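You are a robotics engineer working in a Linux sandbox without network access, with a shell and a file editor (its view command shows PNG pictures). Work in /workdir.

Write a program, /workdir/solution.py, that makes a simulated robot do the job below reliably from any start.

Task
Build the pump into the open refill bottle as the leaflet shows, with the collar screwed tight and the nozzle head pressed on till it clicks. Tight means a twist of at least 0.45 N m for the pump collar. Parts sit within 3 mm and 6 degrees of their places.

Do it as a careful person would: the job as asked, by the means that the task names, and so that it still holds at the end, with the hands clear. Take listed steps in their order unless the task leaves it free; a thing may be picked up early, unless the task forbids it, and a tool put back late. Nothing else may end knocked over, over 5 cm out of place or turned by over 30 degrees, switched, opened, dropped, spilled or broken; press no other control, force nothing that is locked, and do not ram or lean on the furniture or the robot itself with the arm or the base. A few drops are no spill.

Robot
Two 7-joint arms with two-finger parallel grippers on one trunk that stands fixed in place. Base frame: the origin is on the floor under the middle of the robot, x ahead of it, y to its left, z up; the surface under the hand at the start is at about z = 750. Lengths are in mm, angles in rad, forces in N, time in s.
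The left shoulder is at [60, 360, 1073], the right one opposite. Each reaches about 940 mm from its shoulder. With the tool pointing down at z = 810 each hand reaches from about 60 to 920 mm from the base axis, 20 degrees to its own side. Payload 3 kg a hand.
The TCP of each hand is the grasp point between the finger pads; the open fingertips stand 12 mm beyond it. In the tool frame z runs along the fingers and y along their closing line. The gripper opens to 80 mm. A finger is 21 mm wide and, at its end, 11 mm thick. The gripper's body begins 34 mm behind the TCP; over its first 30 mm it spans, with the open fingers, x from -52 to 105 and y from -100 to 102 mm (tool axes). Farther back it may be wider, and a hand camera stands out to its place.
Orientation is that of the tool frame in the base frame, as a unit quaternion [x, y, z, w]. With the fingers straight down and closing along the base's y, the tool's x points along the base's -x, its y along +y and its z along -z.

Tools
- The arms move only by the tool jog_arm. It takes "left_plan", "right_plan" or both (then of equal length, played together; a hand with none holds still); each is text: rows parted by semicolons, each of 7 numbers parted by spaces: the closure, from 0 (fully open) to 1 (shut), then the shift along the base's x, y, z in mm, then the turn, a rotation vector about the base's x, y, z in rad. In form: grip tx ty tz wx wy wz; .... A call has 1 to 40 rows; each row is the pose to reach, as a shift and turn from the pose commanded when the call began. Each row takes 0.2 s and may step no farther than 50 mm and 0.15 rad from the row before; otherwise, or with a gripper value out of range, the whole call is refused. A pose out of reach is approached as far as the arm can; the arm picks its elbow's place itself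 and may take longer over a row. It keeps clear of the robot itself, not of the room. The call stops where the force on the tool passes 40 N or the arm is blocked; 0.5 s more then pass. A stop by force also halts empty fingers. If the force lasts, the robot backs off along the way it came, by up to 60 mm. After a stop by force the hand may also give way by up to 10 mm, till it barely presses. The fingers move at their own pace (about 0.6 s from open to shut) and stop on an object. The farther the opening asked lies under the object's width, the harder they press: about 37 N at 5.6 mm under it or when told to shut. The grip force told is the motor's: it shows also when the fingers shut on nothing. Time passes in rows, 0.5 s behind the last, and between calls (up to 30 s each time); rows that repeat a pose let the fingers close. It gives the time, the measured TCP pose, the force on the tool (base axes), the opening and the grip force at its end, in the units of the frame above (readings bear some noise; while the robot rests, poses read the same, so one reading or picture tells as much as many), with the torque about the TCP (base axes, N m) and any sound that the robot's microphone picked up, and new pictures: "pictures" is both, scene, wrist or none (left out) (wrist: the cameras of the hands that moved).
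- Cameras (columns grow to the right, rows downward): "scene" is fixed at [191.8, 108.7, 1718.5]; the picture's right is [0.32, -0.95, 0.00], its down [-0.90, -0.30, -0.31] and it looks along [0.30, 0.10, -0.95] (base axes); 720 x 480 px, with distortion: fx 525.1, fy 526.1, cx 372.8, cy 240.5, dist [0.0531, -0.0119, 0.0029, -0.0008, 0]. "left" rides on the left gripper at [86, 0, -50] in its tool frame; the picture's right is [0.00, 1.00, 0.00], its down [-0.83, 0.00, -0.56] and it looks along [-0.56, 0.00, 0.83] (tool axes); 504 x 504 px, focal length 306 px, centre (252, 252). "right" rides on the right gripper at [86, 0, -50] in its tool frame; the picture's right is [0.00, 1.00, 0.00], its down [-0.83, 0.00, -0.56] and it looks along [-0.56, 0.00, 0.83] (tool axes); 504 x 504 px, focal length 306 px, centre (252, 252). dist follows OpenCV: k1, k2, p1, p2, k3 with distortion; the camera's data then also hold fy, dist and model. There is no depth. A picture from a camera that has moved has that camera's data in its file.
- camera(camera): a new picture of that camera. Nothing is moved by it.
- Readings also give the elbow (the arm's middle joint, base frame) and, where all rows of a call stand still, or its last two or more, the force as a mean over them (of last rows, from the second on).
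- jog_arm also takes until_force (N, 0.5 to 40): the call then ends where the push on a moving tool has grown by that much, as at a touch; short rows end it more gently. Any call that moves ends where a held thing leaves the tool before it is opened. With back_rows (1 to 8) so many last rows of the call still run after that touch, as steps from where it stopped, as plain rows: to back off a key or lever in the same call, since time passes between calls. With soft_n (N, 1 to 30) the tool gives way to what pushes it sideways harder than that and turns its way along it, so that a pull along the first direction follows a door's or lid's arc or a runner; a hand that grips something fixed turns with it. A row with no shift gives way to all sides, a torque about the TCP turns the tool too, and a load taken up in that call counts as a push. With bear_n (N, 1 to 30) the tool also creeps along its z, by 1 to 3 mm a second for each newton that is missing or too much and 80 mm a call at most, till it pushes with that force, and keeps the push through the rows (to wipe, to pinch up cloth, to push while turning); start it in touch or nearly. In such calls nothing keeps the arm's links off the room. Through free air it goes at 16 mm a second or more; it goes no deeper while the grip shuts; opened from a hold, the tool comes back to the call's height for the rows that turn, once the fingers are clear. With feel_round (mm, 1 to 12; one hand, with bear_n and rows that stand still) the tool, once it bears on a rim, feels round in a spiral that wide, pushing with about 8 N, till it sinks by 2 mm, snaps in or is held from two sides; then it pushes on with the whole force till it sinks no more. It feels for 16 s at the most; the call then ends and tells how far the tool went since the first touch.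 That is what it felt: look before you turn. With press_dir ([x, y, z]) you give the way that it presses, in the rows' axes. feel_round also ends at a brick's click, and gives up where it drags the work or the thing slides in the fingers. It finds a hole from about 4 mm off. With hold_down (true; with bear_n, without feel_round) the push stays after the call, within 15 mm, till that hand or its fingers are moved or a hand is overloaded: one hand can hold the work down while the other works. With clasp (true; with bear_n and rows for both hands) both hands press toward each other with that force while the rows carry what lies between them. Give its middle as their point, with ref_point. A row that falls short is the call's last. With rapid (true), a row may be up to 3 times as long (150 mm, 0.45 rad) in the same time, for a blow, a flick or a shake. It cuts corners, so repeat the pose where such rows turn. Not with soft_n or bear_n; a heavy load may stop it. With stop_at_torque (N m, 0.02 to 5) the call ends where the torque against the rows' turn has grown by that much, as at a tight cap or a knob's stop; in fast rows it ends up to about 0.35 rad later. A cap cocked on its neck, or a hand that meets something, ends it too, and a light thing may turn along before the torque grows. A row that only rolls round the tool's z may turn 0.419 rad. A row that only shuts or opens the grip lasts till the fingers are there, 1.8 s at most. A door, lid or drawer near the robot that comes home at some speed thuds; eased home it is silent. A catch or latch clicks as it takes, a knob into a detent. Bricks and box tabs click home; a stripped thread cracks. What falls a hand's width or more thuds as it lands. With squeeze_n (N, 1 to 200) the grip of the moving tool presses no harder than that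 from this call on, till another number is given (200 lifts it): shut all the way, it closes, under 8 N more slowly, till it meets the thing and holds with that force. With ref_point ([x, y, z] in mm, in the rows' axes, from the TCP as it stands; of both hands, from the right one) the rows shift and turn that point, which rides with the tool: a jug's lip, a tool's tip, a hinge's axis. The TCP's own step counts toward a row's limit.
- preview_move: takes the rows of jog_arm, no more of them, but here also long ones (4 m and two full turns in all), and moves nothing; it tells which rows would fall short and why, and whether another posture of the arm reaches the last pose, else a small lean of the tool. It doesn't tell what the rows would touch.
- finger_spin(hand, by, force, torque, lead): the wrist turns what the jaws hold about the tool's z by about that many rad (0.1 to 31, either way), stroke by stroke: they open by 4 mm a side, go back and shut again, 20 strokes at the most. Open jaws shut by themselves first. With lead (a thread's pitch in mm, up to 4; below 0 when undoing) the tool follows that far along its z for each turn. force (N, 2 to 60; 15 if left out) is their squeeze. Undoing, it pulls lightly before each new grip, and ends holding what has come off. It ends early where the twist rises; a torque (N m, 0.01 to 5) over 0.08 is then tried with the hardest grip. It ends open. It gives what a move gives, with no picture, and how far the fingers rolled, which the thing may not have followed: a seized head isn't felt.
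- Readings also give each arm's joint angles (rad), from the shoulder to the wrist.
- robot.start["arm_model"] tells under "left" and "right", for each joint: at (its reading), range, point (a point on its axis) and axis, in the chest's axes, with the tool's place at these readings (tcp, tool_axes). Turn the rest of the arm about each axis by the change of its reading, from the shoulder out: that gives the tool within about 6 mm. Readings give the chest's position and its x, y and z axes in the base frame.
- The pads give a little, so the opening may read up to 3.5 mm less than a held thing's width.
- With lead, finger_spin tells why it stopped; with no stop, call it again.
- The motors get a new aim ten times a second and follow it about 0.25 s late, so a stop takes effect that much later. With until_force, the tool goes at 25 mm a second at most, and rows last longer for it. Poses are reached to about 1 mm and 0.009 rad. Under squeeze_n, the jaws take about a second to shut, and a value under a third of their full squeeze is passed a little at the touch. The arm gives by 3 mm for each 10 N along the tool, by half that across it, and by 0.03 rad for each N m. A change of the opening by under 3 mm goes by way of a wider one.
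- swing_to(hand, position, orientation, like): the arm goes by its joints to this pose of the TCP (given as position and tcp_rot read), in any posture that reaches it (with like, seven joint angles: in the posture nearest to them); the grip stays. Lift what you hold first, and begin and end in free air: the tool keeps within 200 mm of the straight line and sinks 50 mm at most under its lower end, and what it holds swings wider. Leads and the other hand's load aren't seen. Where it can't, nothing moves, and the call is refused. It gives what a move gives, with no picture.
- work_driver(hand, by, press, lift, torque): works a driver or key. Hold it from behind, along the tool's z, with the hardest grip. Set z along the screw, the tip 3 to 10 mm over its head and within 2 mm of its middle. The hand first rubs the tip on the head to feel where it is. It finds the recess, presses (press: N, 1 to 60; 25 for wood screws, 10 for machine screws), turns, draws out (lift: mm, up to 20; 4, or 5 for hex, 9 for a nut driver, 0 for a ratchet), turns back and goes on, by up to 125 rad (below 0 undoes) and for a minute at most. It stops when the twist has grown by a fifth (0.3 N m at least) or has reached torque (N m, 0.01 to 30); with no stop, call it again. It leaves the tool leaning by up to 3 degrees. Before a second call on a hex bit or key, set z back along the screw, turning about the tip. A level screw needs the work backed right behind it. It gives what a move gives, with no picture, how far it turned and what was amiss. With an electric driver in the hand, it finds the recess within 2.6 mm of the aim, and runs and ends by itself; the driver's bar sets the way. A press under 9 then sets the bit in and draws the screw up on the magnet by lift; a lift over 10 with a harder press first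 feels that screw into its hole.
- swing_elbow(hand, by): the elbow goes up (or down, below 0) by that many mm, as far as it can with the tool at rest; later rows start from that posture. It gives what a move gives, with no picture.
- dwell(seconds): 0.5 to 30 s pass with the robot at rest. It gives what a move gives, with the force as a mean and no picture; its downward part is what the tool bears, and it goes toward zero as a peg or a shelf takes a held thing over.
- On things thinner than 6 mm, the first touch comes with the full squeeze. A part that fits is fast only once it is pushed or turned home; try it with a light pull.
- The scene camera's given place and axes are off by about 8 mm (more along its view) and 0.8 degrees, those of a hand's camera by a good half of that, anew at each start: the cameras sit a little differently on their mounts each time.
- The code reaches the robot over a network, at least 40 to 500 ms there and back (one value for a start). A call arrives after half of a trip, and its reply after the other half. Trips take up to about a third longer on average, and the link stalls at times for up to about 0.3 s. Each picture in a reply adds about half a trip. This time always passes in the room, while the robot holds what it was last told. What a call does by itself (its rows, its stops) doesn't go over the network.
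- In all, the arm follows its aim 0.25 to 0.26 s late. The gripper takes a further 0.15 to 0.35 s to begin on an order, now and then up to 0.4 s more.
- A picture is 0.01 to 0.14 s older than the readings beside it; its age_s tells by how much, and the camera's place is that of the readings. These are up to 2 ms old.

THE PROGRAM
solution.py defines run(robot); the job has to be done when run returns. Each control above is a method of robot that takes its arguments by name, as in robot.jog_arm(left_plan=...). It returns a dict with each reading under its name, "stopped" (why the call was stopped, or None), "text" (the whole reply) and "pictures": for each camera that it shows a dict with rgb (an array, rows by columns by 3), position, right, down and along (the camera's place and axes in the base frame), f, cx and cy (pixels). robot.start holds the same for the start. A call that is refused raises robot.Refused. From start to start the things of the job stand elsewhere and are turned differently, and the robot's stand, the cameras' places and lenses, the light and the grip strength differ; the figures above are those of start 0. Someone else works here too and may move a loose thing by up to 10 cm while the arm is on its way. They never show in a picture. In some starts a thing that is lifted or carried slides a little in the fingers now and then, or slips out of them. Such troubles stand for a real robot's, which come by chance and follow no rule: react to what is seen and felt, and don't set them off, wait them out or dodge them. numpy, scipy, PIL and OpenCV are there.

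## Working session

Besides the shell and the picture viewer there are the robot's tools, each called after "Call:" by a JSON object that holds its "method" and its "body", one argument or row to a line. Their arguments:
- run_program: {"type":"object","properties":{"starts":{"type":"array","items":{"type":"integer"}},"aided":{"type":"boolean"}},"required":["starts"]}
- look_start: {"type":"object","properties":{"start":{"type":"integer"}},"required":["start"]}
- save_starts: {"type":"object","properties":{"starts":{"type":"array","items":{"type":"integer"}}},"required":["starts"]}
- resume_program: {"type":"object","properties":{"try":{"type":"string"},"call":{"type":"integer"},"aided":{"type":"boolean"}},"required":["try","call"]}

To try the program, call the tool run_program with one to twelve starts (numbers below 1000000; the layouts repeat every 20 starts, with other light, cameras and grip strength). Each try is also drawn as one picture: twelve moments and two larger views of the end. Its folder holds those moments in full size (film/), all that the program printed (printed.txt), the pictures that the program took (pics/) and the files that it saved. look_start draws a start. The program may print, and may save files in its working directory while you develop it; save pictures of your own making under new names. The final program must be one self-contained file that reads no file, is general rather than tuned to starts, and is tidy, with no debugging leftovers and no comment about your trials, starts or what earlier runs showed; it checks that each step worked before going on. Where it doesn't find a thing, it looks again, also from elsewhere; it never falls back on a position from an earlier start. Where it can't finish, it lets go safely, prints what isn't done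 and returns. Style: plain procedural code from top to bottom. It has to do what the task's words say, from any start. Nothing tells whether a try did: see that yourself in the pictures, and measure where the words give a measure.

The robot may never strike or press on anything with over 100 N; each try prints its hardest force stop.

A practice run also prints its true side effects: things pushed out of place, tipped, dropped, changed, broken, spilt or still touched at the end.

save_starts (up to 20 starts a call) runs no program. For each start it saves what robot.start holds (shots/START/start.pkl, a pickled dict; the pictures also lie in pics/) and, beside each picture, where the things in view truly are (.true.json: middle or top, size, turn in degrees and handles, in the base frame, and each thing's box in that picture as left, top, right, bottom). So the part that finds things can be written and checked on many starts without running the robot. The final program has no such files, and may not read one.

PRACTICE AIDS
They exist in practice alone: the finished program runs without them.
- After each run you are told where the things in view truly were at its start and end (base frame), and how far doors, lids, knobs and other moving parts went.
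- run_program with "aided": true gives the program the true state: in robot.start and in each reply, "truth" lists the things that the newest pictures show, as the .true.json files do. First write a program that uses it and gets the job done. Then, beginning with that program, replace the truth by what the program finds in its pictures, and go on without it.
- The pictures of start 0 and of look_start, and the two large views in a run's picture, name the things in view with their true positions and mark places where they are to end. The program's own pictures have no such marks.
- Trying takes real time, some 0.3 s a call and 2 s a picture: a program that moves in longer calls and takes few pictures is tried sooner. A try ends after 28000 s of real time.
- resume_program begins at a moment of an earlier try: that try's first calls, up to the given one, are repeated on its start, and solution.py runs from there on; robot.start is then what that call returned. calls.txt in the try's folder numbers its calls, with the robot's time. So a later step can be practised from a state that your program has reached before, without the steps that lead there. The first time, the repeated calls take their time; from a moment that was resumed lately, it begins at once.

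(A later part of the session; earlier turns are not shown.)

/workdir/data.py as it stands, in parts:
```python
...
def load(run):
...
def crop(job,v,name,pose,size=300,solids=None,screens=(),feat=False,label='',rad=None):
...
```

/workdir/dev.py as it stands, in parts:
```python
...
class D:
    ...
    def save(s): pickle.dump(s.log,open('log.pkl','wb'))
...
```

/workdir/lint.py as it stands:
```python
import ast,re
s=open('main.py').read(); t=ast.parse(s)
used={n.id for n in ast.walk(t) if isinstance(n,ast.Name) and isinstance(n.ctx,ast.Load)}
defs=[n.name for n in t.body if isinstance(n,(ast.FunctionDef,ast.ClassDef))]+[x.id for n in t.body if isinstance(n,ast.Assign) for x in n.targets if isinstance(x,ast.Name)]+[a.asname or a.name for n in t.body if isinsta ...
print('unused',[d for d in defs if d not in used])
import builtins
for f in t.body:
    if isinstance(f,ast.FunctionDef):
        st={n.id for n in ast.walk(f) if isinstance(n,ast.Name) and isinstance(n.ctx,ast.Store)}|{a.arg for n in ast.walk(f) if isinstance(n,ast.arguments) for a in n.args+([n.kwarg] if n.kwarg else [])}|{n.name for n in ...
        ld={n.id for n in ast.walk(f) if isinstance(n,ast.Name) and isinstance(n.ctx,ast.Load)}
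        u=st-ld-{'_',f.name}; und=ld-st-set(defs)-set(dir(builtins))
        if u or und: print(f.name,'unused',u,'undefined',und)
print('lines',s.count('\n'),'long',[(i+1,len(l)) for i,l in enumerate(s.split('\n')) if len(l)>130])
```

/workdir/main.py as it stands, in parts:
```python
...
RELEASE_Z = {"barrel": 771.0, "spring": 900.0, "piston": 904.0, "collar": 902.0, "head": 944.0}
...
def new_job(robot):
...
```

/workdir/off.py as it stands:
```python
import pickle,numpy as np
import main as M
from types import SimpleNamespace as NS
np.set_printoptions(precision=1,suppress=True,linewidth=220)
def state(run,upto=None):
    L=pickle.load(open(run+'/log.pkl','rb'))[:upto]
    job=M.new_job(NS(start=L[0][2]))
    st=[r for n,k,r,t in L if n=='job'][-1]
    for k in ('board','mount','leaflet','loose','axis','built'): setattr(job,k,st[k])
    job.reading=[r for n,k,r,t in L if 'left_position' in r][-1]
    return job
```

```bash
cd /workdir; cp main.py main_v3.py; cat > pat.sh <<'E'
for r in "$@"; do echo -n "$r "; sed -n '42,900p' runs/*_start$r/calls.txt | awk '{printf "%s",substr($4,1,1)}' | sed 's/pjc/V/g; s/pj/T/g; s/TV*Tj\?cTV*Tj\?c/ SURVEY /g; s/jjjjj*/J/g'; echo; done
E
sh pat.sh 233 235 237 239 244 264
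```

```text
233 VVJTjVcTJTjcVTVVJTVcTJVVTVVJTTjccTJVVTVVJTVcTJVVTJfjjfjjVVTVVJTVcTTVcTTjjj SURVEY TVVJTVcTJVVT
235 VVJTjVcTJVVTVVJTVcTJVVTVVJTVcTJVVTVVJTVcTJVVTjjTVVTJfJfjjjfjjjfjjVVTVVJTVcTTVcTJVVT
237 VVJTTjccTJTTjccTJVVTVVJTVcTJVVTVVJTTjccTJVVTVVJTVcTJVVTJfjjjfjjVVTVVJVJVVTJVVT
239 VVJpTVcTJVVTVVJTVcTJVVTVVJTVcTJVVTVV SURVEY TVVJTVcTJVVTJfjjjfjjVVTVVJTjVcTJTjcVT
244 VVJTjjjTVVJTTjccTJVVTVVJTVcTJVVTVVJTTjccTJVVTVVJTVcTJVVTJfJfjjVVTVVJTVcTJVVT
264 VVJTjjjTVVJTTjccTJVVTVVJTVcTJVVTVVJTTjccTJVVTVV SURVEY TVVJTVcTJVVTjjjfJfjjVVTVVJTVcTJVVT
```

```bash
cd /workdir; grep -n finger_spin runs/030_start235/calls.txt; grep -n finger_spin runs/030_start234/calls.txt; L=$(grep -n finger_spin runs/030_start235/calls.txt | head -1 | cut -d: -f1); sed -n "$((L-36)),$((L+18))p" runs/030_start235/calls.txt | awk '{printf "%s:%d:%s ",$1,$2,substr($4,1,1)}'; ls runs/030_start235/pics | grep png | tail -20 | tr '\n' ' '
```

```text
205:205 463.4 s finger_spin
211:211 501.1 s finger_spin
215:215 550.9 s finger_spin
219:219 596.7 s finger_spin
195:195 424.6 s finger_spin
198:198 450.9 s finger_spin
169:371:c 170:372:c 171:372:p 172:378:j 173:380:j 174:383:j 175:385:j 176:388:j 177:390:j 178:393:j 179:393:p 180:396:j 181:396:c 182:397:p 183:400:j 184:400:c 185:400:p 186:403:j 187:406:j 188:407:j 189:408:p 190:411:j 191:412:p 192:415:j 193:415:c 194:416:p 195:418:j 196:419:c 197:419:p 198:422:j 199:425:j 200:427:j 201:428:j 202:429:j 203:430:j 204:431:j 205:463:f 206:465:j 207:466:j 208:467:j 209:468:j 210:469:j 211:501:f 212:502:j 213:503:j 214:504:j 215:550:f 216:553:j 217:554:j 218:555:j 219:596:f 220:598:j 221:600:j 222:600:p 223:603:j 174_right.png 178_right.png 184_left.png 187_left.png 200_left.png 201_right.png 213_left.png 217_left.png 226_left.png 229_left.png 262_left.png 265_left.png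 270_right.png 273_right.png 287_right.png 288_left.png 295_right.png 296_left.png 311_right.png 314_right.png 
```

```bash
cd /workdir; python - <<'E'
from PIL import Image
fs=[213,226,262,217,229,265]
W=Image.new('RGB',(3*400,2*400))
for i,n in enumerate(fs): W.paste(Image.open(f'runs/030_start235/pics/{n}_left.png').rotate(180).crop((152,152,352,352)).resize((400,400),Image.LANCZOS),((i%3)*400,(i//3)*400))
W.save('m1.png')
E
```

```text
(no output)
```

View /workdir/m1.png

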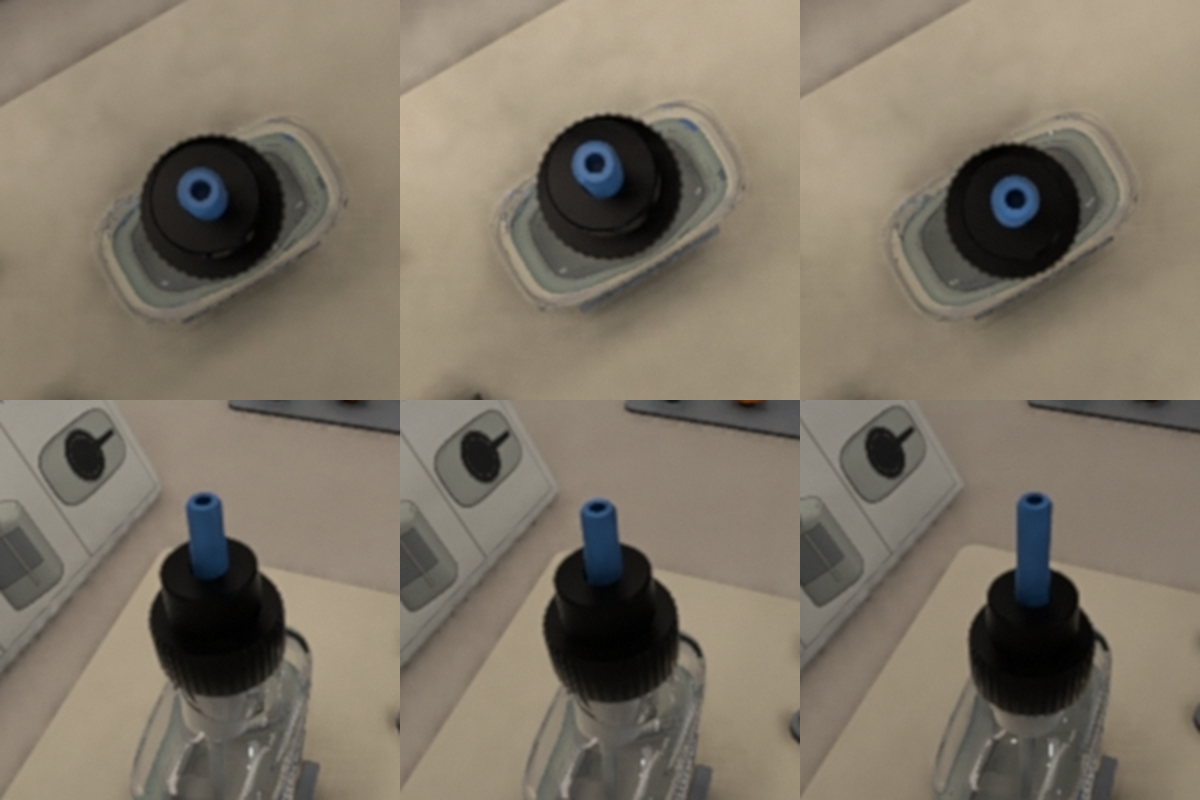

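```bash
cd /workdir; cat > hook2.py <<'E'
def hook(M,P):
    screw=M.screw_on; done=[]
    def screw_on(job,hand,cocked):
        r=screw(job,hand,cocked)
        if r and not done:
            done.append(1); r=screw(job,hand,True); print('undo+redo ->',r,[ (k['by'],rr['stopped']) for n,k,rr,_ in P.log if n=='finger_spin'])
        return r
    M.screw_on=screw_on
    rise=M.rise; M.RELEASE_Z['head']=953
    def soft(job,hand,height,step=25.0,**o):
        if o.get('until_force')==24: o['until_force']=3
        return rise(job,hand,height,step,**o)
    M.rise=soft
    press=M.press_home
    def press_home(job,hand,name):
        r=press(job,hand,name); print('press_home',name,r,'snap' in P.log[-2][2]['text'],P.log[-2][2]['stopped']); return r
    M.press_home=press_home
E
printf "import sys; sys.path.insert(0,'/workdir')\nimport devrun,hook2\ndef run(robot): devrun.run(robot,hook2.hook)\n" > solution.py
```

```text
(no output)
```

Call:
{"method": "run_program", "body": {
  "starts": [143,154],
  "aided": true
}}

```text
start 143: the program ran to its end; ended at 745 s after 269 calls; force stops 0; side effects: none; picture: runs/031_start143/film.png
truly, at the start (base frame, mm): pump barrel middle [640.0, 254.0, 782.0], turned -90.0 degrees; pump spring middle [583.0, -93.0, 770.0], turned 15.0 degrees; pump piston middle [514.0, -119.0, 776.0], turned -167.0 degrees; pump collar middle [453.0, 10.0, 768.0], turned 37.0 degrees; nozzle head middle [788.0, -13.0, 761.0], turned -12.0 degrees; refill bottle middle [643.0, 129.0, 826.0], turned -90.0 degrees; pump board middle [633.0, 129.0, 766.0], turned -90.0 degrees; washed cap middle [561.0, -335.0, 767.0], turned -90.0 degrees; bottle brush middle [628.0, -395.0, 812.0], turned -90.0 degrees; washed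 cap middle [561.0, -395.0, 767.0], turned -90.0 degrees; short peg middle [668.0, -350.0, 780.0], turned -90.0 degrees; long peg middle [743.0, -335.0, 795.0], turned -90.0 degrees; washed cap middle [561.0, -455.0, 767.0], turned -90.0 degrees; peg board middle [653.0, -395.0, 764.0], turned -90.0 degrees; short peg middle [668.0, -440.0, 780.0], turned -90.0 degrees; long peg middle [743.0, -395.0, 795.0], turned -90.0 degrees
truly, at the end (base frame, mm): pump piston middle [642.0, 129.0, 926.0], turned 173.0 degrees; pump collar middle [642.0, 129.0, 900.0], turned -123.0 degrees; nozzle head middle [642.0, 115.0, 952.0], turned -91.0 degrees; bottle brush middle [628.0, -395.0, 812.0], turned -90.0 degrees; washed cap middle [561.0, -395.0, 767.0], turned -90.0 degrees; washed cap middle [561.0, -455.0, 767.0], turned -90.0 degrees; washed cap middle [561.0, -335.0, 767.0], turned -90.0 degrees; short peg middle [668.0, -440.0, 780.0], turned -90.0 degrees; short peg middle [668.0, -350.0, 780.0], turned -90.0 degrees
undo+redo -> True [(8, None), (8, 'the twist at the wrist rose to the torque asked for'), (-7, None), (8, 'the twist at the wrist rose to the torque asked for')]
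press_home head True True None
5 {'survey': 1, 'take': 5, 'check_': 5, 'lower_': 5, 'screw_': 2, 'press_': 1, 'set_do': 0, 'turn_s': 0} real 661 cpu 169

start 154: the program ran to its end; ended at 631 s after 273 calls; force stops 0; side effects: none; picture: runs/031_start154/film.png
truly, at the start (base frame, mm): pump barrel middle [490.0, 154.0, 782.0], turned -90.0 degrees; pump spring middle [549.0, -33.0, 776.0], turned -8.0 degrees; pump piston middle [462.0, -201.0, 776.0], turned 165.0 degrees; pump collar middle [597.0, 30.0, 774.0], turned -175.0 degrees; nozzle head middle [604.0, -102.0, 767.0], turned -42.0 degrees; refill bottle middle [493.0, 29.0, 826.0], turned -90.0 degrees; long peg middle [593.0, -435.0, 795.0], turned -90.0 degrees; pump board middle [483.0, 29.0, 766.0], turned -90.0 degrees; long peg middle [593.0, -495.0, 795.0], turned -90.0 degrees; short peg middle [518.0, -450.0, 780.0], turned -90.0 degrees; pump leaflet middle [830.0, 63.0, 883.0], turned -89.0 degrees; long peg middle [593.0, -555.0, 795.0], turned -90.0 degrees; short peg middle [518.0, -540.0, 780.0], turned -90.0 degrees; peg board middle [503.0, -495.0, 764.0], turned -90.0 degrees; wipes box middle [513.0, 530.0, 758.0], turned -95.0 degrees; lens box middle [408.0, 535.0, 759.0], turned -86.0 degrees
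truly, at the end (base frame, mm): pump piston middle [494.0, 28.0, 926.0], turned 97.0 degrees; pump collar middle [493.0, 28.0, 900.0], turned -93.0 degrees; nozzle head middle [494.0, 14.0, 952.0], turned -90.0 degrees; bottle brush middle [478.0, -495.0, 812.0], turned -90.0 degrees; washed cap middle [411.0, -435.0, 767.0], turned -90.0 degrees; washed cap middle [411.0, -495.0, 767.0], turned -90.0 degrees; short peg middle [518.0, -450.0, 780.0], turned -90.0 degrees; long peg middle [593.0, -435.0, 795.0], turned -90.0 degrees; washed cap middle [411.0, -555.0, 767.0], turned -90.0 degrees; lens box middle [408.0, 535.0, 759.0], turned -86.0 degrees; short peg middle [518.0, -540.0, 780.0], turned -90.0 degrees; long peg middle [593.0, -495.0, 795.0], turned -90.0 degrees; peg board middle [503.0, -495.0, 764.0], turned -90.0 degrees; wipes box middle [513.0, 530.0, 758.0], turned -95.0 degrees; long peg middle [593.0, -555.0, 795.0], turned -90.0 degrees
undo+redo -> True [(8, None), (8, 'the twist at the wrist rose to the torque asked for'), (-7, None), (8, 'the twist at the wrist rose to the torque asked for')]
press_home head True True stopped in row 27 (right hand): the force on the tool changed by as much as was asked; the commanded pose now lies on the row's line, as far along as the tool got
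5 {'survey': 1, 'take': 5, 'check_': 5, 'lower_': 5, 'screw_': 2, 'press_': 1, 'set_do': 0, 'turn_s': 0} real 918 cpu 102
```

```bash
cd /workdir; cp main.py solution.py; for s in 143 154; do tail -22 runs/*_start$s/dev.txt | grep -v '^ *>' | cut -c1-190; done
```

```text
seen_in_bottle collar: [642.6 128.6 882.1] t1.9 y29    TRUE [642.0, 129.0, 900.0] t0 y-123.0 z882.0 bottle [([642.0, 129.0, 826.0], -91.0), ([628.0, -395.0, 812.0], -90.0)]
finish collar: True axis [642.5 129.2]
  approach head: left, [773.8 -10.  773.6] t170.0 y167, 53.50, [2] 
take head: True left w28.6 f43.8
carry head: True 
  fit_held head: [642.2 129.  984. ] t0.9 y-91, 0.87    TRUE [642.0, 115.0, 994.0] t0 y-91.0 z983.0
  find_opening head: None axis [642.1 129.3]
check_hold head: True 
      # 262 jog_arm stopped in row 6 (left hand): the force on the tool changed by as much as was asked; the c
lower_in head: True foot [642.9 129.  949.2] clicked False
seen_in_bottle head: [642.3 128.7 947.4] t0.8 y-92    TRUE [642.0, 115.0, 959.0] t1 y-91.0 z947.0 bottle [([642.0, 129.0, 826.0], -91.0), ([628.0, -395.0, 812.0], -90.0)]
      # 276 jog_arm heard: snap
press_home head: True 
seen_in_bottle head: [642.4 129.  940.7] t0.6 y-91    TRUE [642.0, 115.0, 952.0] t0 y-91.0 z940.0 bottle [([642.0, 129.0, 826.0], -91.0), ([628.0, -395.0, 812.0], -90.0)]
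finish head: True axis [642.5 129.2]
seen_in_bottle collar: [493.3  27.5 881.7] t2.0 y119    TRUE [493.0, 28.0, 900.0] t0 y-93.0 z882.0 bottle [([493.0, 28.0, 826.0], -92.0), ([478.0, -495.0, 812.0], -90.0)]
finish collar: True axis [493.   28.1]
  approach head: right, [593.9 -93.1 778.2] t180.0 y-42, 53.50, [2] 
take head: True right w28.7 f29.9
carry head: True 
  fit_held head: [493.2  29.8 985.4] t1.2 y-90, 0.98    TRUE [492.0, 16.0, 995.0] t0 y-90.0 z984.0
  find_opening head: None axis [494.4  28.7]
check_hold head: True 
      # 264 jog_arm stopped in row 6 (right hand): the force on the tool changed by as much as was asked; the 
lower_in head: True foot [494.2  28.9 949.4] clicked False
seen_in_bottle head: [494.3  28.  948.5] t2.5 y-89    TRUE [493.0, 14.0, 960.0] t1 y-90.0 z948.0 bottle [([493.0, 28.0, 826.0], -92.0), ([478.0, -495.0, 812.0], -90.0)]
      # 280 jog_arm heard: snap / stopped in row 27 (right hand): the force on the tool changed by as much as was asked; the
press_home head: True 
seen_in_bottle head: [494.5  28.2 940.6] t1.8 y-90    TRUE [494.0, 14.0, 952.0] t1 y-90.0 z940.0 bottle [([493.0, 28.0, 826.0], -92.0), ([478.0, -495.0, 812.0], -90.0)]
finish head: True axis [494.2  27.6]
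```

```bash
cd /workdir; cat drops.py; printf "import sys; sys.path.insert(0,'/workdir')\nimport devrun,drops\ndef run(robot): devrun.run(robot,drops.hook_for(0.2,0.25,0.15))\n" > solution.py
```

```text
"""Dev only: injects drops so that the recovery code gets exercised."""
import numpy as np, os, zlib
def hook_for(p_low=1.0,p_carry=0.0,p_over=0.0,names=None):
    def hook(M,P):
        rng=np.random.default_rng(zlib.crc32(os.getcwd().encode())); done=set()
        def drop(job,why):
            h=job.hold.hand; name=job.hold.name; done.add(name)
            P.out.write(f'      INJECT drop False {name} {why} at {M.tool_of(job,h)[:3,3]}\n')
            M.set_grip(job,h,80); M.set_grip(job,h,0)
        take,carry=M.take,M.carry
        def take2(job,name,serves):
            r=take(job,name,serves)
            if r and name not in done and (names is None or name in names) and rng.random()<p_low:
                h=job.hold.hand; tool=M.tool_of(job,h)
                M.rise(job,h,rng.uniform(10,30) if name!='barrel' else -rng.uniform(0,20)); tool=M.tool_of(job,h)
                if name!='barrel':
                    for _ in range(200):
                        a=rng.uniform(0,2*np.pi); t=rng.uniform(1.0,1.5) if name in('collar','head') else rng.uniform(0.3,0.7)
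                        goal=M.put_at(tool[:3,3],M.turn(t*np.cos(a),t*np.sin(a),0)@tool)
                        if M.hand_room(job,h,goal,80,M.obstacles(job))>15 and M.can_go_on(job,h,goal,M.obstacles(job)) and min(M.hand_room(job,h,g,80,M.obstacles(job)) for g in M.glide(tool,goal))>10:
                            M.move(job,h,goal); break
                drop(job,'low')
            return r
        def carry2(job):
            r=carry(job)
            if r and job.hold.name not in done and (names is None or job.hold.name in names):
                u=rng.random(); h=job.hold.hand
                if u<p_over: drop(job,'over'); return M.still_holds(job)
                if u<p_over+p_carry:
                    d=np.array([rng.uniform(-60,60),M.SIDE[h]*rng.uniform(40,150),0]); M.move(job,h,M.shift(*d)@M.tool_of(job,h))
                    drop(job,'carry'); return M.still_holds(job)
            return r
        M.take,M.carry=take2,carry2
    return hook
```

Call:
{"method": "run_program", "body": {
  "starts": [140,141,145,147,149,152,156,159],
  "aided": true
}}

```text
start 140: the program ran to its end; ended at 912 s after 395 calls; force stops 0; side effects: none; picture: runs/032_start140/film.png
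truly, at the start (base frame, mm): pump barrel middle [490.0, 254.0, 782.0], turned -90.0 degrees; pump spring middle [502.0, 324.0, 776.0], turned -167.0 degrees; pump piston middle [425.0, 205.0, 782.0], turned -93.0 degrees; pump collar middle [448.0, -39.0, 774.0], turned -170.0 degrees; nozzle head middle [374.0, 156.0, 767.0], turned 67.0 degrees; refill bottle middle [493.0, 129.0, 826.0], turned -90.0 degrees; pump board middle [483.0, 129.0, 766.0], turned -90.0 degrees; lens box middle [408.0, 635.0, 759.0], turned -86.0 degrees; wipes box middle [513.0, 630.0, 758.0], turned -95.0 degrees; pump leaflet middle [809.0, 146.0, 883.0], turned -101.0 degrees
truly, at the end (base frame, mm): pump piston middle [494.0, 129.0, 926.0], turned -116.0 degrees; pump collar middle [494.0, 129.0, 900.0], turned 90.0 degrees; nozzle head middle [493.0, 115.0, 952.0], turned -92.0 degrees; bottle brush middle [478.0, -395.0, 812.0], turned -90.0 degrees; washed cap middle [411.0, -395.0, 767.0], turned -90.0 degrees; washed cap middle [411.0, -455.0, 767.0], turned -90.0 degrees; washed cap middle [411.0, -335.0, 767.0], turned -90.0 degrees; short peg middle [518.0, -440.0, 780.0], turned -90.0 degrees; short peg middle [518.0, -350.0, 780.0], turned -90.0 degrees; long peg middle [593.0, -395.0, 795.0], turned -90.0 degrees; peg board middle [503.0, -395.0, 764.0], turned -90.0 degrees; long peg middle [593.0, -455.0, 795.0], turned -90.0 degrees; long peg middle [593.0, -335.0, 795.0], turned -90.0 degrees; refill bottle middle [494.0, 129.0, 826.0], turned -90.0 degrees; lens box middle [408.0, 635.0, 759.0], turned -86.0 degrees
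truly, parts that move: brown mailer right inner wall turns from 90 (shut) to 0 (open) degrees: -0 at the start, -0 to -0 on the way, -0 at the end
5 {'survey': 3, 'take': 7, 'check_': 6, 'lower_': 5, 'screw_': 1, 'press_': 0, 'set_do': 0, 'turn_s': 0} real 973 cpu 214

start 141: the program ran to its end; ended at 601 s after 286 calls; force stops 0; side effects: none; picture: runs/032_start141/film.png
truly, at the start (base frame, mm): pump barrel middle [590.0, 204.0, 782.0], turned -90.0 degrees; pump spring middle [732.0, -78.0, 770.0], turned 63.0 degrees; pump piston middle [440.0, -159.0, 776.0], turned 115.0 degrees; pump collar middle [511.0, 123.0, 774.0], turned -126.0 degrees; nozzle head middle [473.0, -41.0, 767.0], turned -144.0 degrees; refill bottle middle [593.0, 79.0, 826.0], turned -90.0 degrees; long peg middle [693.0, -385.0, 795.0], turned -90.0 degrees; short peg middle [618.0, -400.0, 780.0], turned -90.0 degrees; washed cap middle [511.0, -385.0, 767.0], turned -90.0 degrees; pump board middle [583.0, 79.0, 766.0], turned -90.0 degrees; long peg middle [693.0, -445.0, 795.0], turned -90.0 degrees; peg board middle [603.0, -445.0, 764.0], turned -90.0 degrees; wipes box middle [613.0, 580.0, 758.0], turned -95.0 degrees; lens box middle [508.0, 585.0, 759.0], turned -86.0 degrees; long peg middle [693.0, -505.0, 795.0], turned -90.0 degrees; pump leaflet middle [909.0, 142.0, 883.0], turned -103.0 degrees
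truly, at the end (base frame, mm): pump piston middle [592.0, 79.0, 926.0], turned 96.0 degrees; pump collar middle [593.0, 79.0, 900.0], turned -5.0 degrees; nozzle head middle [592.0, 65.0, 951.0], turned -91.0 degrees; bottle brush middle [578.0, -445.0, 812.0], turned -90.0 degrees; washed cap middle [511.0, -385.0, 767.0], turned -90.0 degrees; washed cap middle [511.0, -445.0, 767.0], turned -90.0 degrees; washed cap middle [511.0, -505.0, 767.0], turned -90.0 degrees; short peg middle [618.0, -400.0, 780.0], turned -90.0 degrees; short peg middle [618.0, -490.0, 780.0], turned -90.0 degrees; lens box middle [508.0, 585.0, 759.0], turned -86.0 degrees; peg board middle [603.0, -445.0, 764.0], turned -90.0 degrees; long peg middle [693.0, -385.0, 795.0], turned -90.0 degrees
5 {'survey': 2, 'take': 6, 'check_': 3, 'lower_': 3, 'screw_': 1, 'press_': 0, 'set_do': 0, 'turn_s': 0} real 775 cpu 141

start 145: the program ran to its end; ended at 1598 s after 827 calls; force stops 0; side effects: none; picture: runs/032_start145/film.png
truly, at the start (base frame, mm): pump barrel middle [590.0, 204.0, 782.0], turned -90.0 degrees; pump spring middle [677.0, -150.0, 770.0], turned 68.0 degrees; pump piston middle [596.0, 161.0, 782.0], turned -175.0 degrees; pump collar middle [735.0, -155.0, 768.0], turned -173.0 degrees; nozzle head middle [581.0, -103.0, 767.0], turned -179.0 degrees; refill bottle middle [593.0, 79.0, 826.0], turned -90.0 degrees; pump board middle [583.0, 79.0, 766.0], turned -90.0 degrees; bottle brush middle [578.0, -445.0, 812.0], turned -90.0 degrees; long peg middle [693.0, -385.0, 795.0], turned -90.0 degrees; short peg middle [618.0, -400.0, 780.0], turned -90.0 degrees; washed cap middle [511.0, -385.0, 767.0], turned -90.0 degrees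; pump leaflet middle [852.0, 203.0, 883.0], turned -84.0 degrees; lens box middle [508.0, 585.0, 759.0], turned -86.0 degrees; long peg middle [693.0, -445.0, 795.0], turned -90.0 degrees; wipes box middle [613.0, 580.0, 758.0], turned -95.0 degrees; washed cap middle [511.0, -445.0, 767.0], turned -90.0 degrees
truly, at the end (base frame, mm): pump piston middle [592.0, 79.0, 926.0], turned -20.0 degrees; pump collar middle [592.0, 79.0, 900.0], turned -3.0 degrees; nozzle head middle [592.0, 65.0, 952.0], turned -91.0 degrees; bottle brush middle [578.0, -445.0, 812.0], turned -90.0 degrees; washed cap middle [511.0, -385.0, 767.0], turned -90.0 degrees; washed cap middle [511.0, -445.0, 767.0], turned -90.0 degrees; washed cap middle [511.0, -505.0, 767.0], turned -90.0 degrees; short peg middle [618.0, -400.0, 780.0], turned -90.0 degrees; short peg middle [618.0, -490.0, 780.0], turned -90.0 degrees; peg board middle [603.0, -445.0, 764.0], turned -90.0 degrees; lens box middle [508.0, 585.0, 759.0], turned -86.0 degrees; long peg middle [693.0, -385.0, 795.0], turned -90.0 degrees; long peg middle [693.0, -445.0, 795.0], turned -90.0 degrees
truly, parts that move: brown mailer right inner wall turns from 90 (shut) to 0 (open) degrees: -0 at the start, -0 to -0 on the way, -0 at the end; brown mailer right wall top turns from 90 (shut) to 0 (open) degrees: -0 at the start, -0 to -0 on the way, -0 at the end
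5 {'survey': 8, 'take': 12, 'check_': 6, 'lower_': 5, 'screw_': 1, 'press_': 0, 'set_do': 2, 'turn_s': 1} real 1564 cpu 449

start 147: the program ran to its end; ended at 1055 s after 472 calls; force stops 0; side effects: none; picture: runs/032_start147/film.png
truly, at the start (base frame, mm): pump barrel middle [490.0, 204.0, 782.0], turned -90.0 degrees; pump spring middle [393.0, 101.0, 776.0], turned -176.0 degrees; pump piston middle [510.0, 251.0, 782.0], turned -60.0 degrees; pump collar middle [419.0, 344.0, 768.0], turned -116.0 degrees; nozzle head middle [456.0, -92.0, 767.0], turned 85.0 degrees; refill bottle middle [493.0, 79.0, 826.0], turned -90.0 degrees; pump board middle [483.0, 79.0, 766.0], turned -90.0 degrees; pump leaflet middle [854.0, 145.0, 883.0], turned -85.0 degrees; lens box middle [408.0, 585.0, 759.0], turned -86.0 degrees; wipes box middle [513.0, 580.0, 758.0], turned -95.0 degrees
truly, at the end (base frame, mm): pump piston middle [492.0, 79.0, 926.0], turned -44.0 degrees; pump collar middle [492.0, 78.0, 900.0], turned 84.0 degrees; nozzle head middle [491.0, 65.0, 952.0], turned -92.0 degrees; bottle brush middle [478.0, -445.0, 812.0], turned -90.0 degrees; washed cap middle [411.0, -385.0, 767.0], turned -90.0 degrees; washed cap middle [411.0, -445.0, 767.0], turned -90.0 degrees; short peg middle [518.0, -400.0, 780.0], turned -90.0 degrees; washed cap middle [411.0, -505.0, 767.0], turned -90.0 degrees; short peg middle [518.0, -490.0, 780.0], turned -90.0 degrees; long peg middle [593.0, -385.0, 795.0], turned -90.0 degrees; long peg middle [593.0, -445.0, 795.0], turned -90.0 degrees; peg board middle [503.0, -445.0, 764.0], turned -90.0 degrees; long peg middle [593.0, -505.0, 795.0], turned -90.0 degrees
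truly, parts that move: brown mailer right front ear turns from 90 (shut) to 0 (open) degrees: -0 at the start, -0 to -0 on the way, -0 at the end
5 {'survey': 4, 'take': 8, 'check_': 4, 'lower_': 4, 'screw_': 1, 'press_': 1, 'set_do': 0, 'turn_s': 1} real 1329 cpu 204

start 149: the program ran to its end; ended at 1098 s after 600 calls; force stops 1, the hardest at 40 N; side effects: rp collar on the floor; picture: runs/032_start149/film.png
truly, at the start (base frame, mm): pump barrel middle [490.0, 104.0, 782.0], turned -90.0 degrees; pump spring middle [409.0, 203.0, 770.0], turned 89.0 degrees; pump piston middle [543.0, -259.0, 776.0], turned 109.0 degrees; pump collar middle [351.0, -215.0, 771.0], turned 17.0 degrees; nozzle head middle [458.0, -120.0, 767.0], turned 51.0 degrees; pump leaflet middle [782.0, 47.0, 883.0], turned -85.0 degrees; long peg middle [593.0, -485.0, 795.0], turned -90.0 degrees; bottle brush middle [478.0, -545.0, 812.0], turned -90.0 degrees; short peg middle [518.0, -500.0, 780.0], turned -90.0 degrees; washed cap middle [411.0, -485.0, 767.0], turned -90.0 degrees; refill bottle middle [493.0, -21.0, 826.0], turned -90.0 degrees; long peg middle [593.0, -545.0, 795.0], turned -90.0 degrees; washed cap middle [411.0, -545.0, 767.0], turned -90.0 degrees; peg board middle [503.0, -545.0, 764.0], turned -90.0 degrees; pump board middle [483.0, -21.0, 766.0], turned -90.0 degrees; long peg middle [593.0, -605.0, 795.0], turned -90.0 degrees
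truly, at the end (base frame, mm): pump barrel middle [494.0, -22.0, 839.0], turned 119.0 degrees; pump piston middle [494.0, -22.0, 926.0], turned 71.0 degrees; nozzle head middle [458.0, -120.0, 767.0], turned 51.0 degrees; bottle brush middle [478.0, -545.0, 812.0], turned -90.0 degrees; washed cap middle [411.0, -485.0, 767.0], turned -90.0 degrees; lens box middle [408.0, 485.0, 759.0], turned -86.0 degrees; short peg middle [518.0, -500.0, 780.0], turned -90.0 degrees; washed cap middle [411.0, -545.0, 767.0], turned -90.0 degrees; long peg middle [593.0, -485.0, 795.0], turned -90.0 degrees; wipes box middle [513.0, 480.0, 758.0], turned -95.0 degrees; washed cap middle [411.0, -605.0, 767.0], turned -90.0 degrees; long peg middle [593.0, -545.0, 795.0], turned -90.0 degrees; peg board middle [503.0, -545.0, 764.0], turned -90.0 degrees; short peg middle [518.0, -590.0, 780.0], turned -90.0 degrees; brown mailer right inner wall middle [446.0, 604.0, 751.0], turned to -0.0 degrees (shut 90.0, open 0.0); long peg middle [593.0, -605.0, 795.0], turned -90.0 degrees
truly, parts that move: brown mailer right inner wall turns from 90 (shut) to 0 (open) degrees: -0 at the start, -0 to -0 on the way, -0 at the end; brown mailer right wall top turns from 90 (shut) to 0 (open) degrees: -0 at the start, -0 to -0 on the way, -0 at the end
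Not done: collar, head; the collar is nowhere to be seen
3 {'survey': 6, 'take': 7, 'check_': 3, 'lower_': 3, 'screw_': 0, 'press_': 0, 'set_do': 0, 'turn_s': 0} real 1105 cpu 241

start 152: the program ran to its end; ended at 1147 s after 562 calls; force stops 0; side effects: none; picture: runs/032_start152/film.png
truly, at the start (base frame, mm): pump barrel middle [490.0, 204.0, 782.0], turned -90.0 degrees; pump spring middle [547.0, 121.0, 776.0], turned -122.0 degrees; pump piston middle [448.0, -174.0, 776.0], turned 52.0 degrees; pump collar middle [606.0, 27.0, 774.0], turned 153.0 degrees; nozzle head middle [499.0, -111.0, 767.0], turned 179.0 degrees; pump leaflet middle [793.0, 182.0, 883.0], turned -103.0 degrees; refill bottle middle [493.0, 79.0, 826.0], turned -90.0 degrees; bottle brush middle [478.0, -445.0, 812.0], turned -90.0 degrees; long peg middle [593.0, -385.0, 795.0], turned -90.0 degrees; short peg middle [518.0, -400.0, 780.0], turned -90.0 degrees; pump board middle [483.0, 79.0, 766.0], turned -90.0 degrees; washed cap middle [411.0, -385.0, 767.0], turned -90.0 degrees; wipes box middle [513.0, 580.0, 758.0], turned -95.0 degrees; long peg middle [593.0, -445.0, 795.0], turned -90.0 degrees; washed cap middle [411.0, -445.0, 767.0], turned -90.0 degrees; peg board middle [503.0, -445.0, 764.0], turned -90.0 degrees
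truly, at the end (base frame, mm): pump piston middle [493.0, 79.0, 926.0], turned -117.0 degrees; pump collar middle [493.0, 79.0, 900.0], turned -71.0 degrees; nozzle head middle [493.0, 65.0, 951.0], turned -90.0 degrees; bottle brush middle [478.0, -445.0, 812.0], turned -90.0 degrees; washed cap middle [411.0, -385.0, 767.0], turned -90.0 degrees; washed cap middle [411.0, -445.0, 767.0], turned -90.0 degrees; short peg middle [518.0, -400.0, 780.0], turned -90.0 degrees; washed cap middle [411.0, -505.0, 767.0], turned -90.0 degrees; short peg middle [518.0, -490.0, 780.0], turned -90.0 degrees; long peg middle [593.0, -385.0, 795.0], turned -90.0 degrees; long peg middle [593.0, -445.0, 795.0], turned -90.0 degrees; peg board middle [503.0, -445.0, 764.0], turned -90.0 degrees; long peg middle [593.0, -505.0, 795.0], turned -90.0 degrees; lens box middle [408.0, 585.0, 759.0], turned -86.0 degrees
5 {'survey': 5, 'take': 9, 'check_': 6, 'lower_': 5, 'screw_': 1, 'press_': 0, 'set_do': 1, 'turn_s': 0} real 1390 cpu 422

start 156: the program ran to its end; ended at 599 s after 266 calls; force stops 0; side effects: none; picture: runs/032_start156/film.png
truly, at the start (base frame, mm): pump barrel middle [490.0, 54.0, 782.0], turned -90.0 degrees; pump spring middle [495.0, -259.0, 776.0], turned 158.0 degrees; pump piston middle [588.0, -31.0, 782.0], turned 104.0 degrees; pump collar middle [344.0, -29.0, 771.0], turned 25.0 degrees; nozzle head middle [565.0, -279.0, 767.0], turned -74.0 degrees; refill bottle middle [493.0, -71.0, 826.0], turned -90.0 degrees; pump leaflet middle [837.0, 47.0, 883.0], turned -89.0 degrees; pump board middle [483.0, -71.0, 766.0], turned -90.0 degrees; long peg middle [593.0, -535.0, 795.0], turned -90.0 degrees; bottle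 brush middle [478.0, -595.0, 812.0], turned -90.0 degrees; short peg middle [518.0, -550.0, 780.0], turned -90.0 degrees; wipes box middle [513.0, 430.0, 758.0], turned -95.0 degrees; washed cap middle [411.0, -535.0, 767.0], turned -90.0 degrees
truly, at the end (base frame, mm): pump piston middle [493.0, -71.0, 926.0], turned -27.0 degrees; pump collar middle [493.0, -71.0, 900.0], turned -15.0 degrees; nozzle head middle [492.0, -85.0, 952.0], turned -92.0 degrees; bottle brush middle [478.0, -595.0, 812.0], turned -90.0 degrees; lens box middle [408.0, 435.0, 759.0], turned -86.0 degrees; washed cap middle [411.0, -535.0, 767.0], turned -90.0 degrees; wipes box middle [513.0, 430.0, 758.0], turned -95.0 degrees; short peg middle [518.0, -550.0, 780.0], turned -90.0 degrees; brown mailer right inner wall middle [446.0, 554.0, 751.0], turned to -0.0 degrees (shut 90.0, open 0.0); washed cap middle [411.0, -595.0, 767.0], turned -90.0 degrees; long peg middle [593.0, -535.0, 795.0], turned -90.0 degrees; brown mailer right wall top middle [446.0, 585.0, 751.0], turned to -0.0 degrees (shut 90.0, open 0.0); brown mailer right outer wall middle [446.0, 617.0, 751.0], turned to -0.0 degrees (shut 90.0, open 0.0); peg board middle [503.0, -595.0, 764.0], turned -90.0 degrees; long peg middle [593.0, -595.0, 795.0], turned -90.0 degrees; short peg middle [518.0, -640.0, 780.0], turned -90.0 degrees
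truly, parts that move: brown mailer right inner wall turns from 90 (shut) to 0 (open) degrees: -0 at the start, -0 to -0 on the way, -0 at the end; brown mailer right wall top turns from 90 (shut) to 0 (open) degrees: -0 at the start, -0 to -0 on the way, -0 at the end; brown mailer right outer wall turns from 90 (shut) to 0 (open) degrees: -0 at the start, -0 to -0 on the way, -0 at the end; brown mailer right front ear turns from 90 (shut) to 0 (open) degrees: -0 at the start, -0 to -0 on the way, -0 at the end
5 {'survey': 1, 'take': 5, 'check_': 4, 'lower_': 4, 'screw_': 1, 'press_': 1, 'set_do': 0, 'turn_s': 1} real 679 cpu 93

start 159: the program ran to its end; ended at 864 s after 449 calls; force stops 0; side effects: none; picture: runs/032_start159/film.png
truly, at the start (base frame, mm): pump barrel middle [440.0, 154.0, 782.0], turned -90.0 degrees; pump spring middle [534.0, 80.0, 776.0], turned 52.0 degrees; pump piston middle [581.0, -64.0, 776.0], turned 96.0 degrees; pump collar middle [347.0, 49.0, 774.0], turned -160.0 degrees; nozzle head middle [559.0, -143.0, 767.0], turned 69.0 degrees; long peg middle [543.0, -435.0, 795.0], turned -90.0 degrees; bottle brush middle [428.0, -495.0, 812.0], turned -90.0 degrees; refill bottle middle [443.0, 29.0, 826.0], turned -90.0 degrees; long peg middle [543.0, -495.0, 795.0], turned -90.0 degrees; short peg middle [468.0, -450.0, 780.0], turned -90.0 degrees
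truly, at the end (base frame, mm): pump piston middle [442.0, 29.0, 926.0], turned 24.0 degrees; pump collar middle [443.0, 29.0, 900.0], turned -61.0 degrees; nozzle head middle [442.0, 15.0, 952.0], turned -92.0 degrees; bottle brush middle [428.0, -495.0, 812.0], turned -90.0 degrees; short peg middle [468.0, -450.0, 780.0], turned -90.0 degrees; washed cap middle [361.0, -435.0, 767.0], turned -90.0 degrees; long peg middle [543.0, -435.0, 795.0], turned -90.0 degrees; washed cap middle [361.0, -495.0, 767.0], turned -90.0 degrees; long peg middle [543.0, -495.0, 795.0], turned -90.0 degrees; short peg middle [468.0, -540.0, 780.0], turned -90.0 degrees; peg board middle [453.0, -495.0, 764.0], turned -90.0 degrees; washed cap middle [361.0, -555.0, 767.0], turned -90.0 degrees; lens box middle [358.0, 535.0, 759.0], turned -86.0 degrees; wipes box middle [463.0, 530.0, 758.0], turned -95.0 degrees; long peg middle [543.0, -555.0, 795.0], turned -90.0 degrees
5 {'survey': 4, 'take': 8, 'check_': 4, 'lower_': 4, 'screw_': 1, 'press_': 0, 'set_do': 0, 'turn_s': 1} real 1417 cpu 194
```

```bash
cd /workdir; cp main.py solution.py
```

```text
(no output)
```

```bash
cd /workdir; grep -h INJECT runs/032_*/dev.txt | wc -l; grep -E "INJECT|# .*(force passed|40 N|blocked|thud|left the tool)|Not done|^take|^carry|^survey|find_part (collar|barrel)" runs/032_start149/dev.txt | cut -c1-210 | head -50
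```

```text
23
  find_part collar: [ 353.3 -214.   754.3] t7.7 y-0    TRUE [351.0, -215.0, 771.0] t10 y17.0 z749.0
  find_part barrel: [565.2 104.8 783. ] t90.3 y-90    TRUE [490.0, 104.0, 782.0] t90 y-90.0 z764.0
survey barrel: None 
take barrel: True left w20.9 f37.1
      INJECT drop False barrel low at [417.1 102.1 827.7]
  find_part collar: [ 353.4 -214.1  754.5] t7.6 y-0    TRUE [351.0, -215.0, 771.0] t10 y17.0 z749.0
  find_part barrel: [566.2 105.1 783.7] t90.9 y-90    TRUE [491.0, 105.0, 782.0] t90 y-90.0 z757.0
survey barrel: None 
take barrel: True left w20.5 f36.5
carry barrel: True 
take spring: True left w14.4 f24.5
carry spring: True 
      INJECT drop False spring over at [492.7 -17.2 978.4]
  find_part collar: [ 353.5 -214.1  754.3] t7.9 y-0    TRUE [351.0, -215.0, 771.0] t10 y17.0 z749.0
survey spring: None 
take spring: True right w14.1 f22.8
carry spring: True 
take piston: True right w9.4 f25.8
      INJECT drop False piston low at [ 543.8 -259.3  866.4]
  find_part collar: [ 353.2 -214.   754.8] t7.2 y-0    TRUE [351.0, -215.0, 771.0] t10 y17.0 z749.0
survey piston: None 
take piston: True right w9.1 f27.4
carry piston: True 
      # 395 jog_arm stopped in row 1 (right hand): the force on the tool passed its limit at 40 N (the reading
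take collar: True right w27.5 f36.3
      INJECT drop False collar low at [ 348.9 -219.7  861.8]
      # 400 jog_arm heard: thud, thud
  find_part collar: None    TRUE [-1499.0, 581.0, 20.0] t112 y154.0 z-11.0
  find_part collar: None    TRUE [-1499.0, 581.0, 20.0] t112 y154.0 z-11.0
survey collar: None 
  find_part collar: None    TRUE [-1499.0, 581.0, 20.0] t112 y154.0 z-11.0
  find_part collar: None    TRUE [-1499.0, 581.0, 20.0] t112 y154.0 z-11.0
survey collar: None 
```

```bash
cd /workdir; python - <<'E'
import pickle,numpy as np
L=pickle.load(open('runs/032_start149/log.pkl','rb'))
for i in range(388,402):
    n,k,r,t=L[i]
    if n=='jog_arm': print(i,t,{a:b for a,b in k.items() if 'plan' not in a},k['right_plan'].split(';')[-1][:36],r['right_position'],r['right_contact_force'],r['right_grip_width'],r['right_grasp_force'],(r['stopped'] or '')[:200])
E
grep -E "approach collar" runs/032_start149/dev.txt; grep -l "passed its limit" runs/*/dev.txt
```

```text
390 collar take {} 0.0000 -24.4923 42.3374 -60.3476 0.0 [352.1, -216.9, 852.1] [0.3, 0.6, 0.2] 80.1 0.0 
392 collar take {} 0.3412 -3.0881 -1.9243 -14.2635 0.14 [349.0, -219.9, 837.1] [-0.5, 0.4, 0.3] 52.7 0.0 
393 collar take {'until_force': 6} 0.3412 0.0119 1.0757 -49.2635 -0.005 [348.1, -216.6, 786.2] [0.4, -0.5, -0.1] 52.7 0.0 
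394 collar take {} 0.3412 0.9119 -2.2243 1.6365 0.0000  [349.1, -219.0, 787.5] [0.1, 0.3, -0.5] 52.7 0.0 
395 collar take {'squeeze_n': 35} 1.0000 0.0000 0.0000 0.0000 0.0000 0 [349.8, -219.9, 788.7] [0.0, 0.5, 0.3] 27.5 36.5 stopped in row 1 (right hand): the force on the tool passed its limit at 40 N (the readings are from after the stop); the commanded pose is now the measured one
396 collar take {} 1.0000 0.0000 0.0000 60.0000 0.0000  [348.6, -220.5, 848.1] [0.3, -0.2, -0.2] 27.5 36.3 
398  {} 1.0000 0.0000 0.0000 12.3317 0.0000  [348.6, -220.5, 861.1] [0.5, 0.0, -0.6] 27.5 36.9 
399  {} 1.0000 0.0000 0.0000 0.0000 1.4324 - [348.9, -219.7, 861.8] [0.3, 0.8, 0.0] 27.5 37.0 
400  {} 0.0000 0.0000 0.0000 0.0000 0.0000 0 [349.3, -220.1, 861.7] [0.2, 0.3, -0.1] 80.1 0.1 
401  {} 1.0000 0.0000 0.0000 0.0000 0.0000 0 [349.3, -220.1, 861.7] [0.7, -0.8, -0.2] 0.0 28.5 
  approach collar: right, [ 349.5 -216.7  791.2] t157.1 y-150, 52.70, [2] 
runs/021_start96/dev.txt
runs/032_start149/dev.txt
```

```bash
cd /workdir; cat > t18.py <<'E'
from off import *
import glob
np.set_printoptions(precision=2)
S=[pickle.load(open(f,'rb')) for f in glob.glob('shots/*/start.pkl')]
for f in glob.glob('runs/*/log.pkl'):
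    try:
        r=pickle.load(open(f,'rb'))[0][2]
        if 'arm_model' in r and r['time_s']<1: S.append(r)
    except Exception: pass
print(len(S))
J=[M.new_job(NS(start=s)) for s in S]
for h in M.HANDS:
    for what,A in (('pos',[s[h+'_position'] for s in S]),('joints',[s[h+'_joint angles'] for s in S]),('rest',[j.rest_joints[h] for j in J])):
        A=np.array(A); print(h,what,A.min(0),A.max(0))
E
OMP_NUM_THREADS=1 python t18.py
```

```text
65
left pos [ 332.8   43.9 1042.8] [ 687.6  457.3 1148.9]
left joints [-0.18 -0.75 -0.16  1.35 -0.07  0.99 -0.2 ] [1.04 0.38 0.15 2.62 0.05 1.41 0.92]
left rest [-0.03 -0.98 -0.72  2.52 -0.58  1.28 -0.86] [ 0.85 -0.69 -0.07  2.56 -0.05  1.48 -0.34]
right pos [ 406.2 -377.9 1043. ] [ 678.1   14.9 1152. ]
right joints [-0.07 -0.56 -0.02  1.56 -0.03  0.99 -0.05] [0.62 0.34 0.74 2.56 0.26 1.3  0.72]
right rest [-0.1  -0.77 -0.43  2.55 -0.3   1.28 -0.89] [ 0.42 -0.69 -0.02  2.56 -0.01  1.33 -0.61]
```

Call:
{"method": "save_starts", "body": {
  "starts": [5001,73012,400123,999994,31415,271826,161807,88888]
}}

```text
shots/5001: start.pkl, pics/000_scene.true.json, pics/000_right.true.json, pics/000_left.true.json
shots/73012: start.pkl, pics/000_scene.true.json, pics/000_right.true.json, pics/000_left.true.json
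shots/400123: start.pkl, pics/000_scene.true.json, pics/000_right.true.json, pics/000_left.true.json
shots/999994: start.pkl, pics/000_scene.true.json, pics/000_right.true.json, pics/000_left.true.json
shots/31415: start.pkl, pics/000_scene.true.json, pics/000_right.true.json, pics/000_left.true.json
shots/271826: start.pkl, pics/000_scene.true.json, pics/000_right.true.json, pics/000_left.true.json
shots/161807: start.pkl, pics/000_scene.true.json, pics/000_right.true.json, pics/000_left.true.json
shots/88888: start.pkl, pics/000_scene.true.json, pics/000_right.true.json, pics/000_left.true.json
```

```bash
cd /workdir; OMP_NUM_THREADS=1 python t18.py
```

```text
73
left pos [ 332.8   43.9 1042.8] [ 687.6  457.3 1148.9]
left joints [-0.18 -0.75 -0.16  1.35 -0.07  0.99 -0.2 ] [1.04 0.38 0.15 2.62 0.05 1.41 0.92]
left rest [-0.03 -0.98 -0.72  2.52 -0.58  1.28 -0.86] [ 0.85 -0.69 -0.07  2.56 -0.05  1.48 -0.34]
right pos [ 406.2 -377.9 1043. ] [ 678.1   14.9 1152. ]
right joints [-0.07 -0.56 -0.02  1.56 -0.03  0.99 -0.05] [0.62 0.34 0.74 2.56 0.26 1.3  0.72]
right rest [-0.1  -0.77 -0.43  2.55 -0.3   1.28 -0.89] [ 0.42 -0.69 -0.02  2.56 -0.01  1.33 -0.61]
```

```bash
cd /workdir; cmp main.py solution.py && cmp main.py main_v3.py && echo "solution = v3"; python lint.py; grep -nE "open\(|truth|pickle|print\(" solution.py
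```

```text
solution = v3
unused []
lines 1476 long []
1470:        print(f"Not done: {', '.join(to_do)}; {trouble}")
1476:        print(f"The hands are not parked: {refusal}")
```

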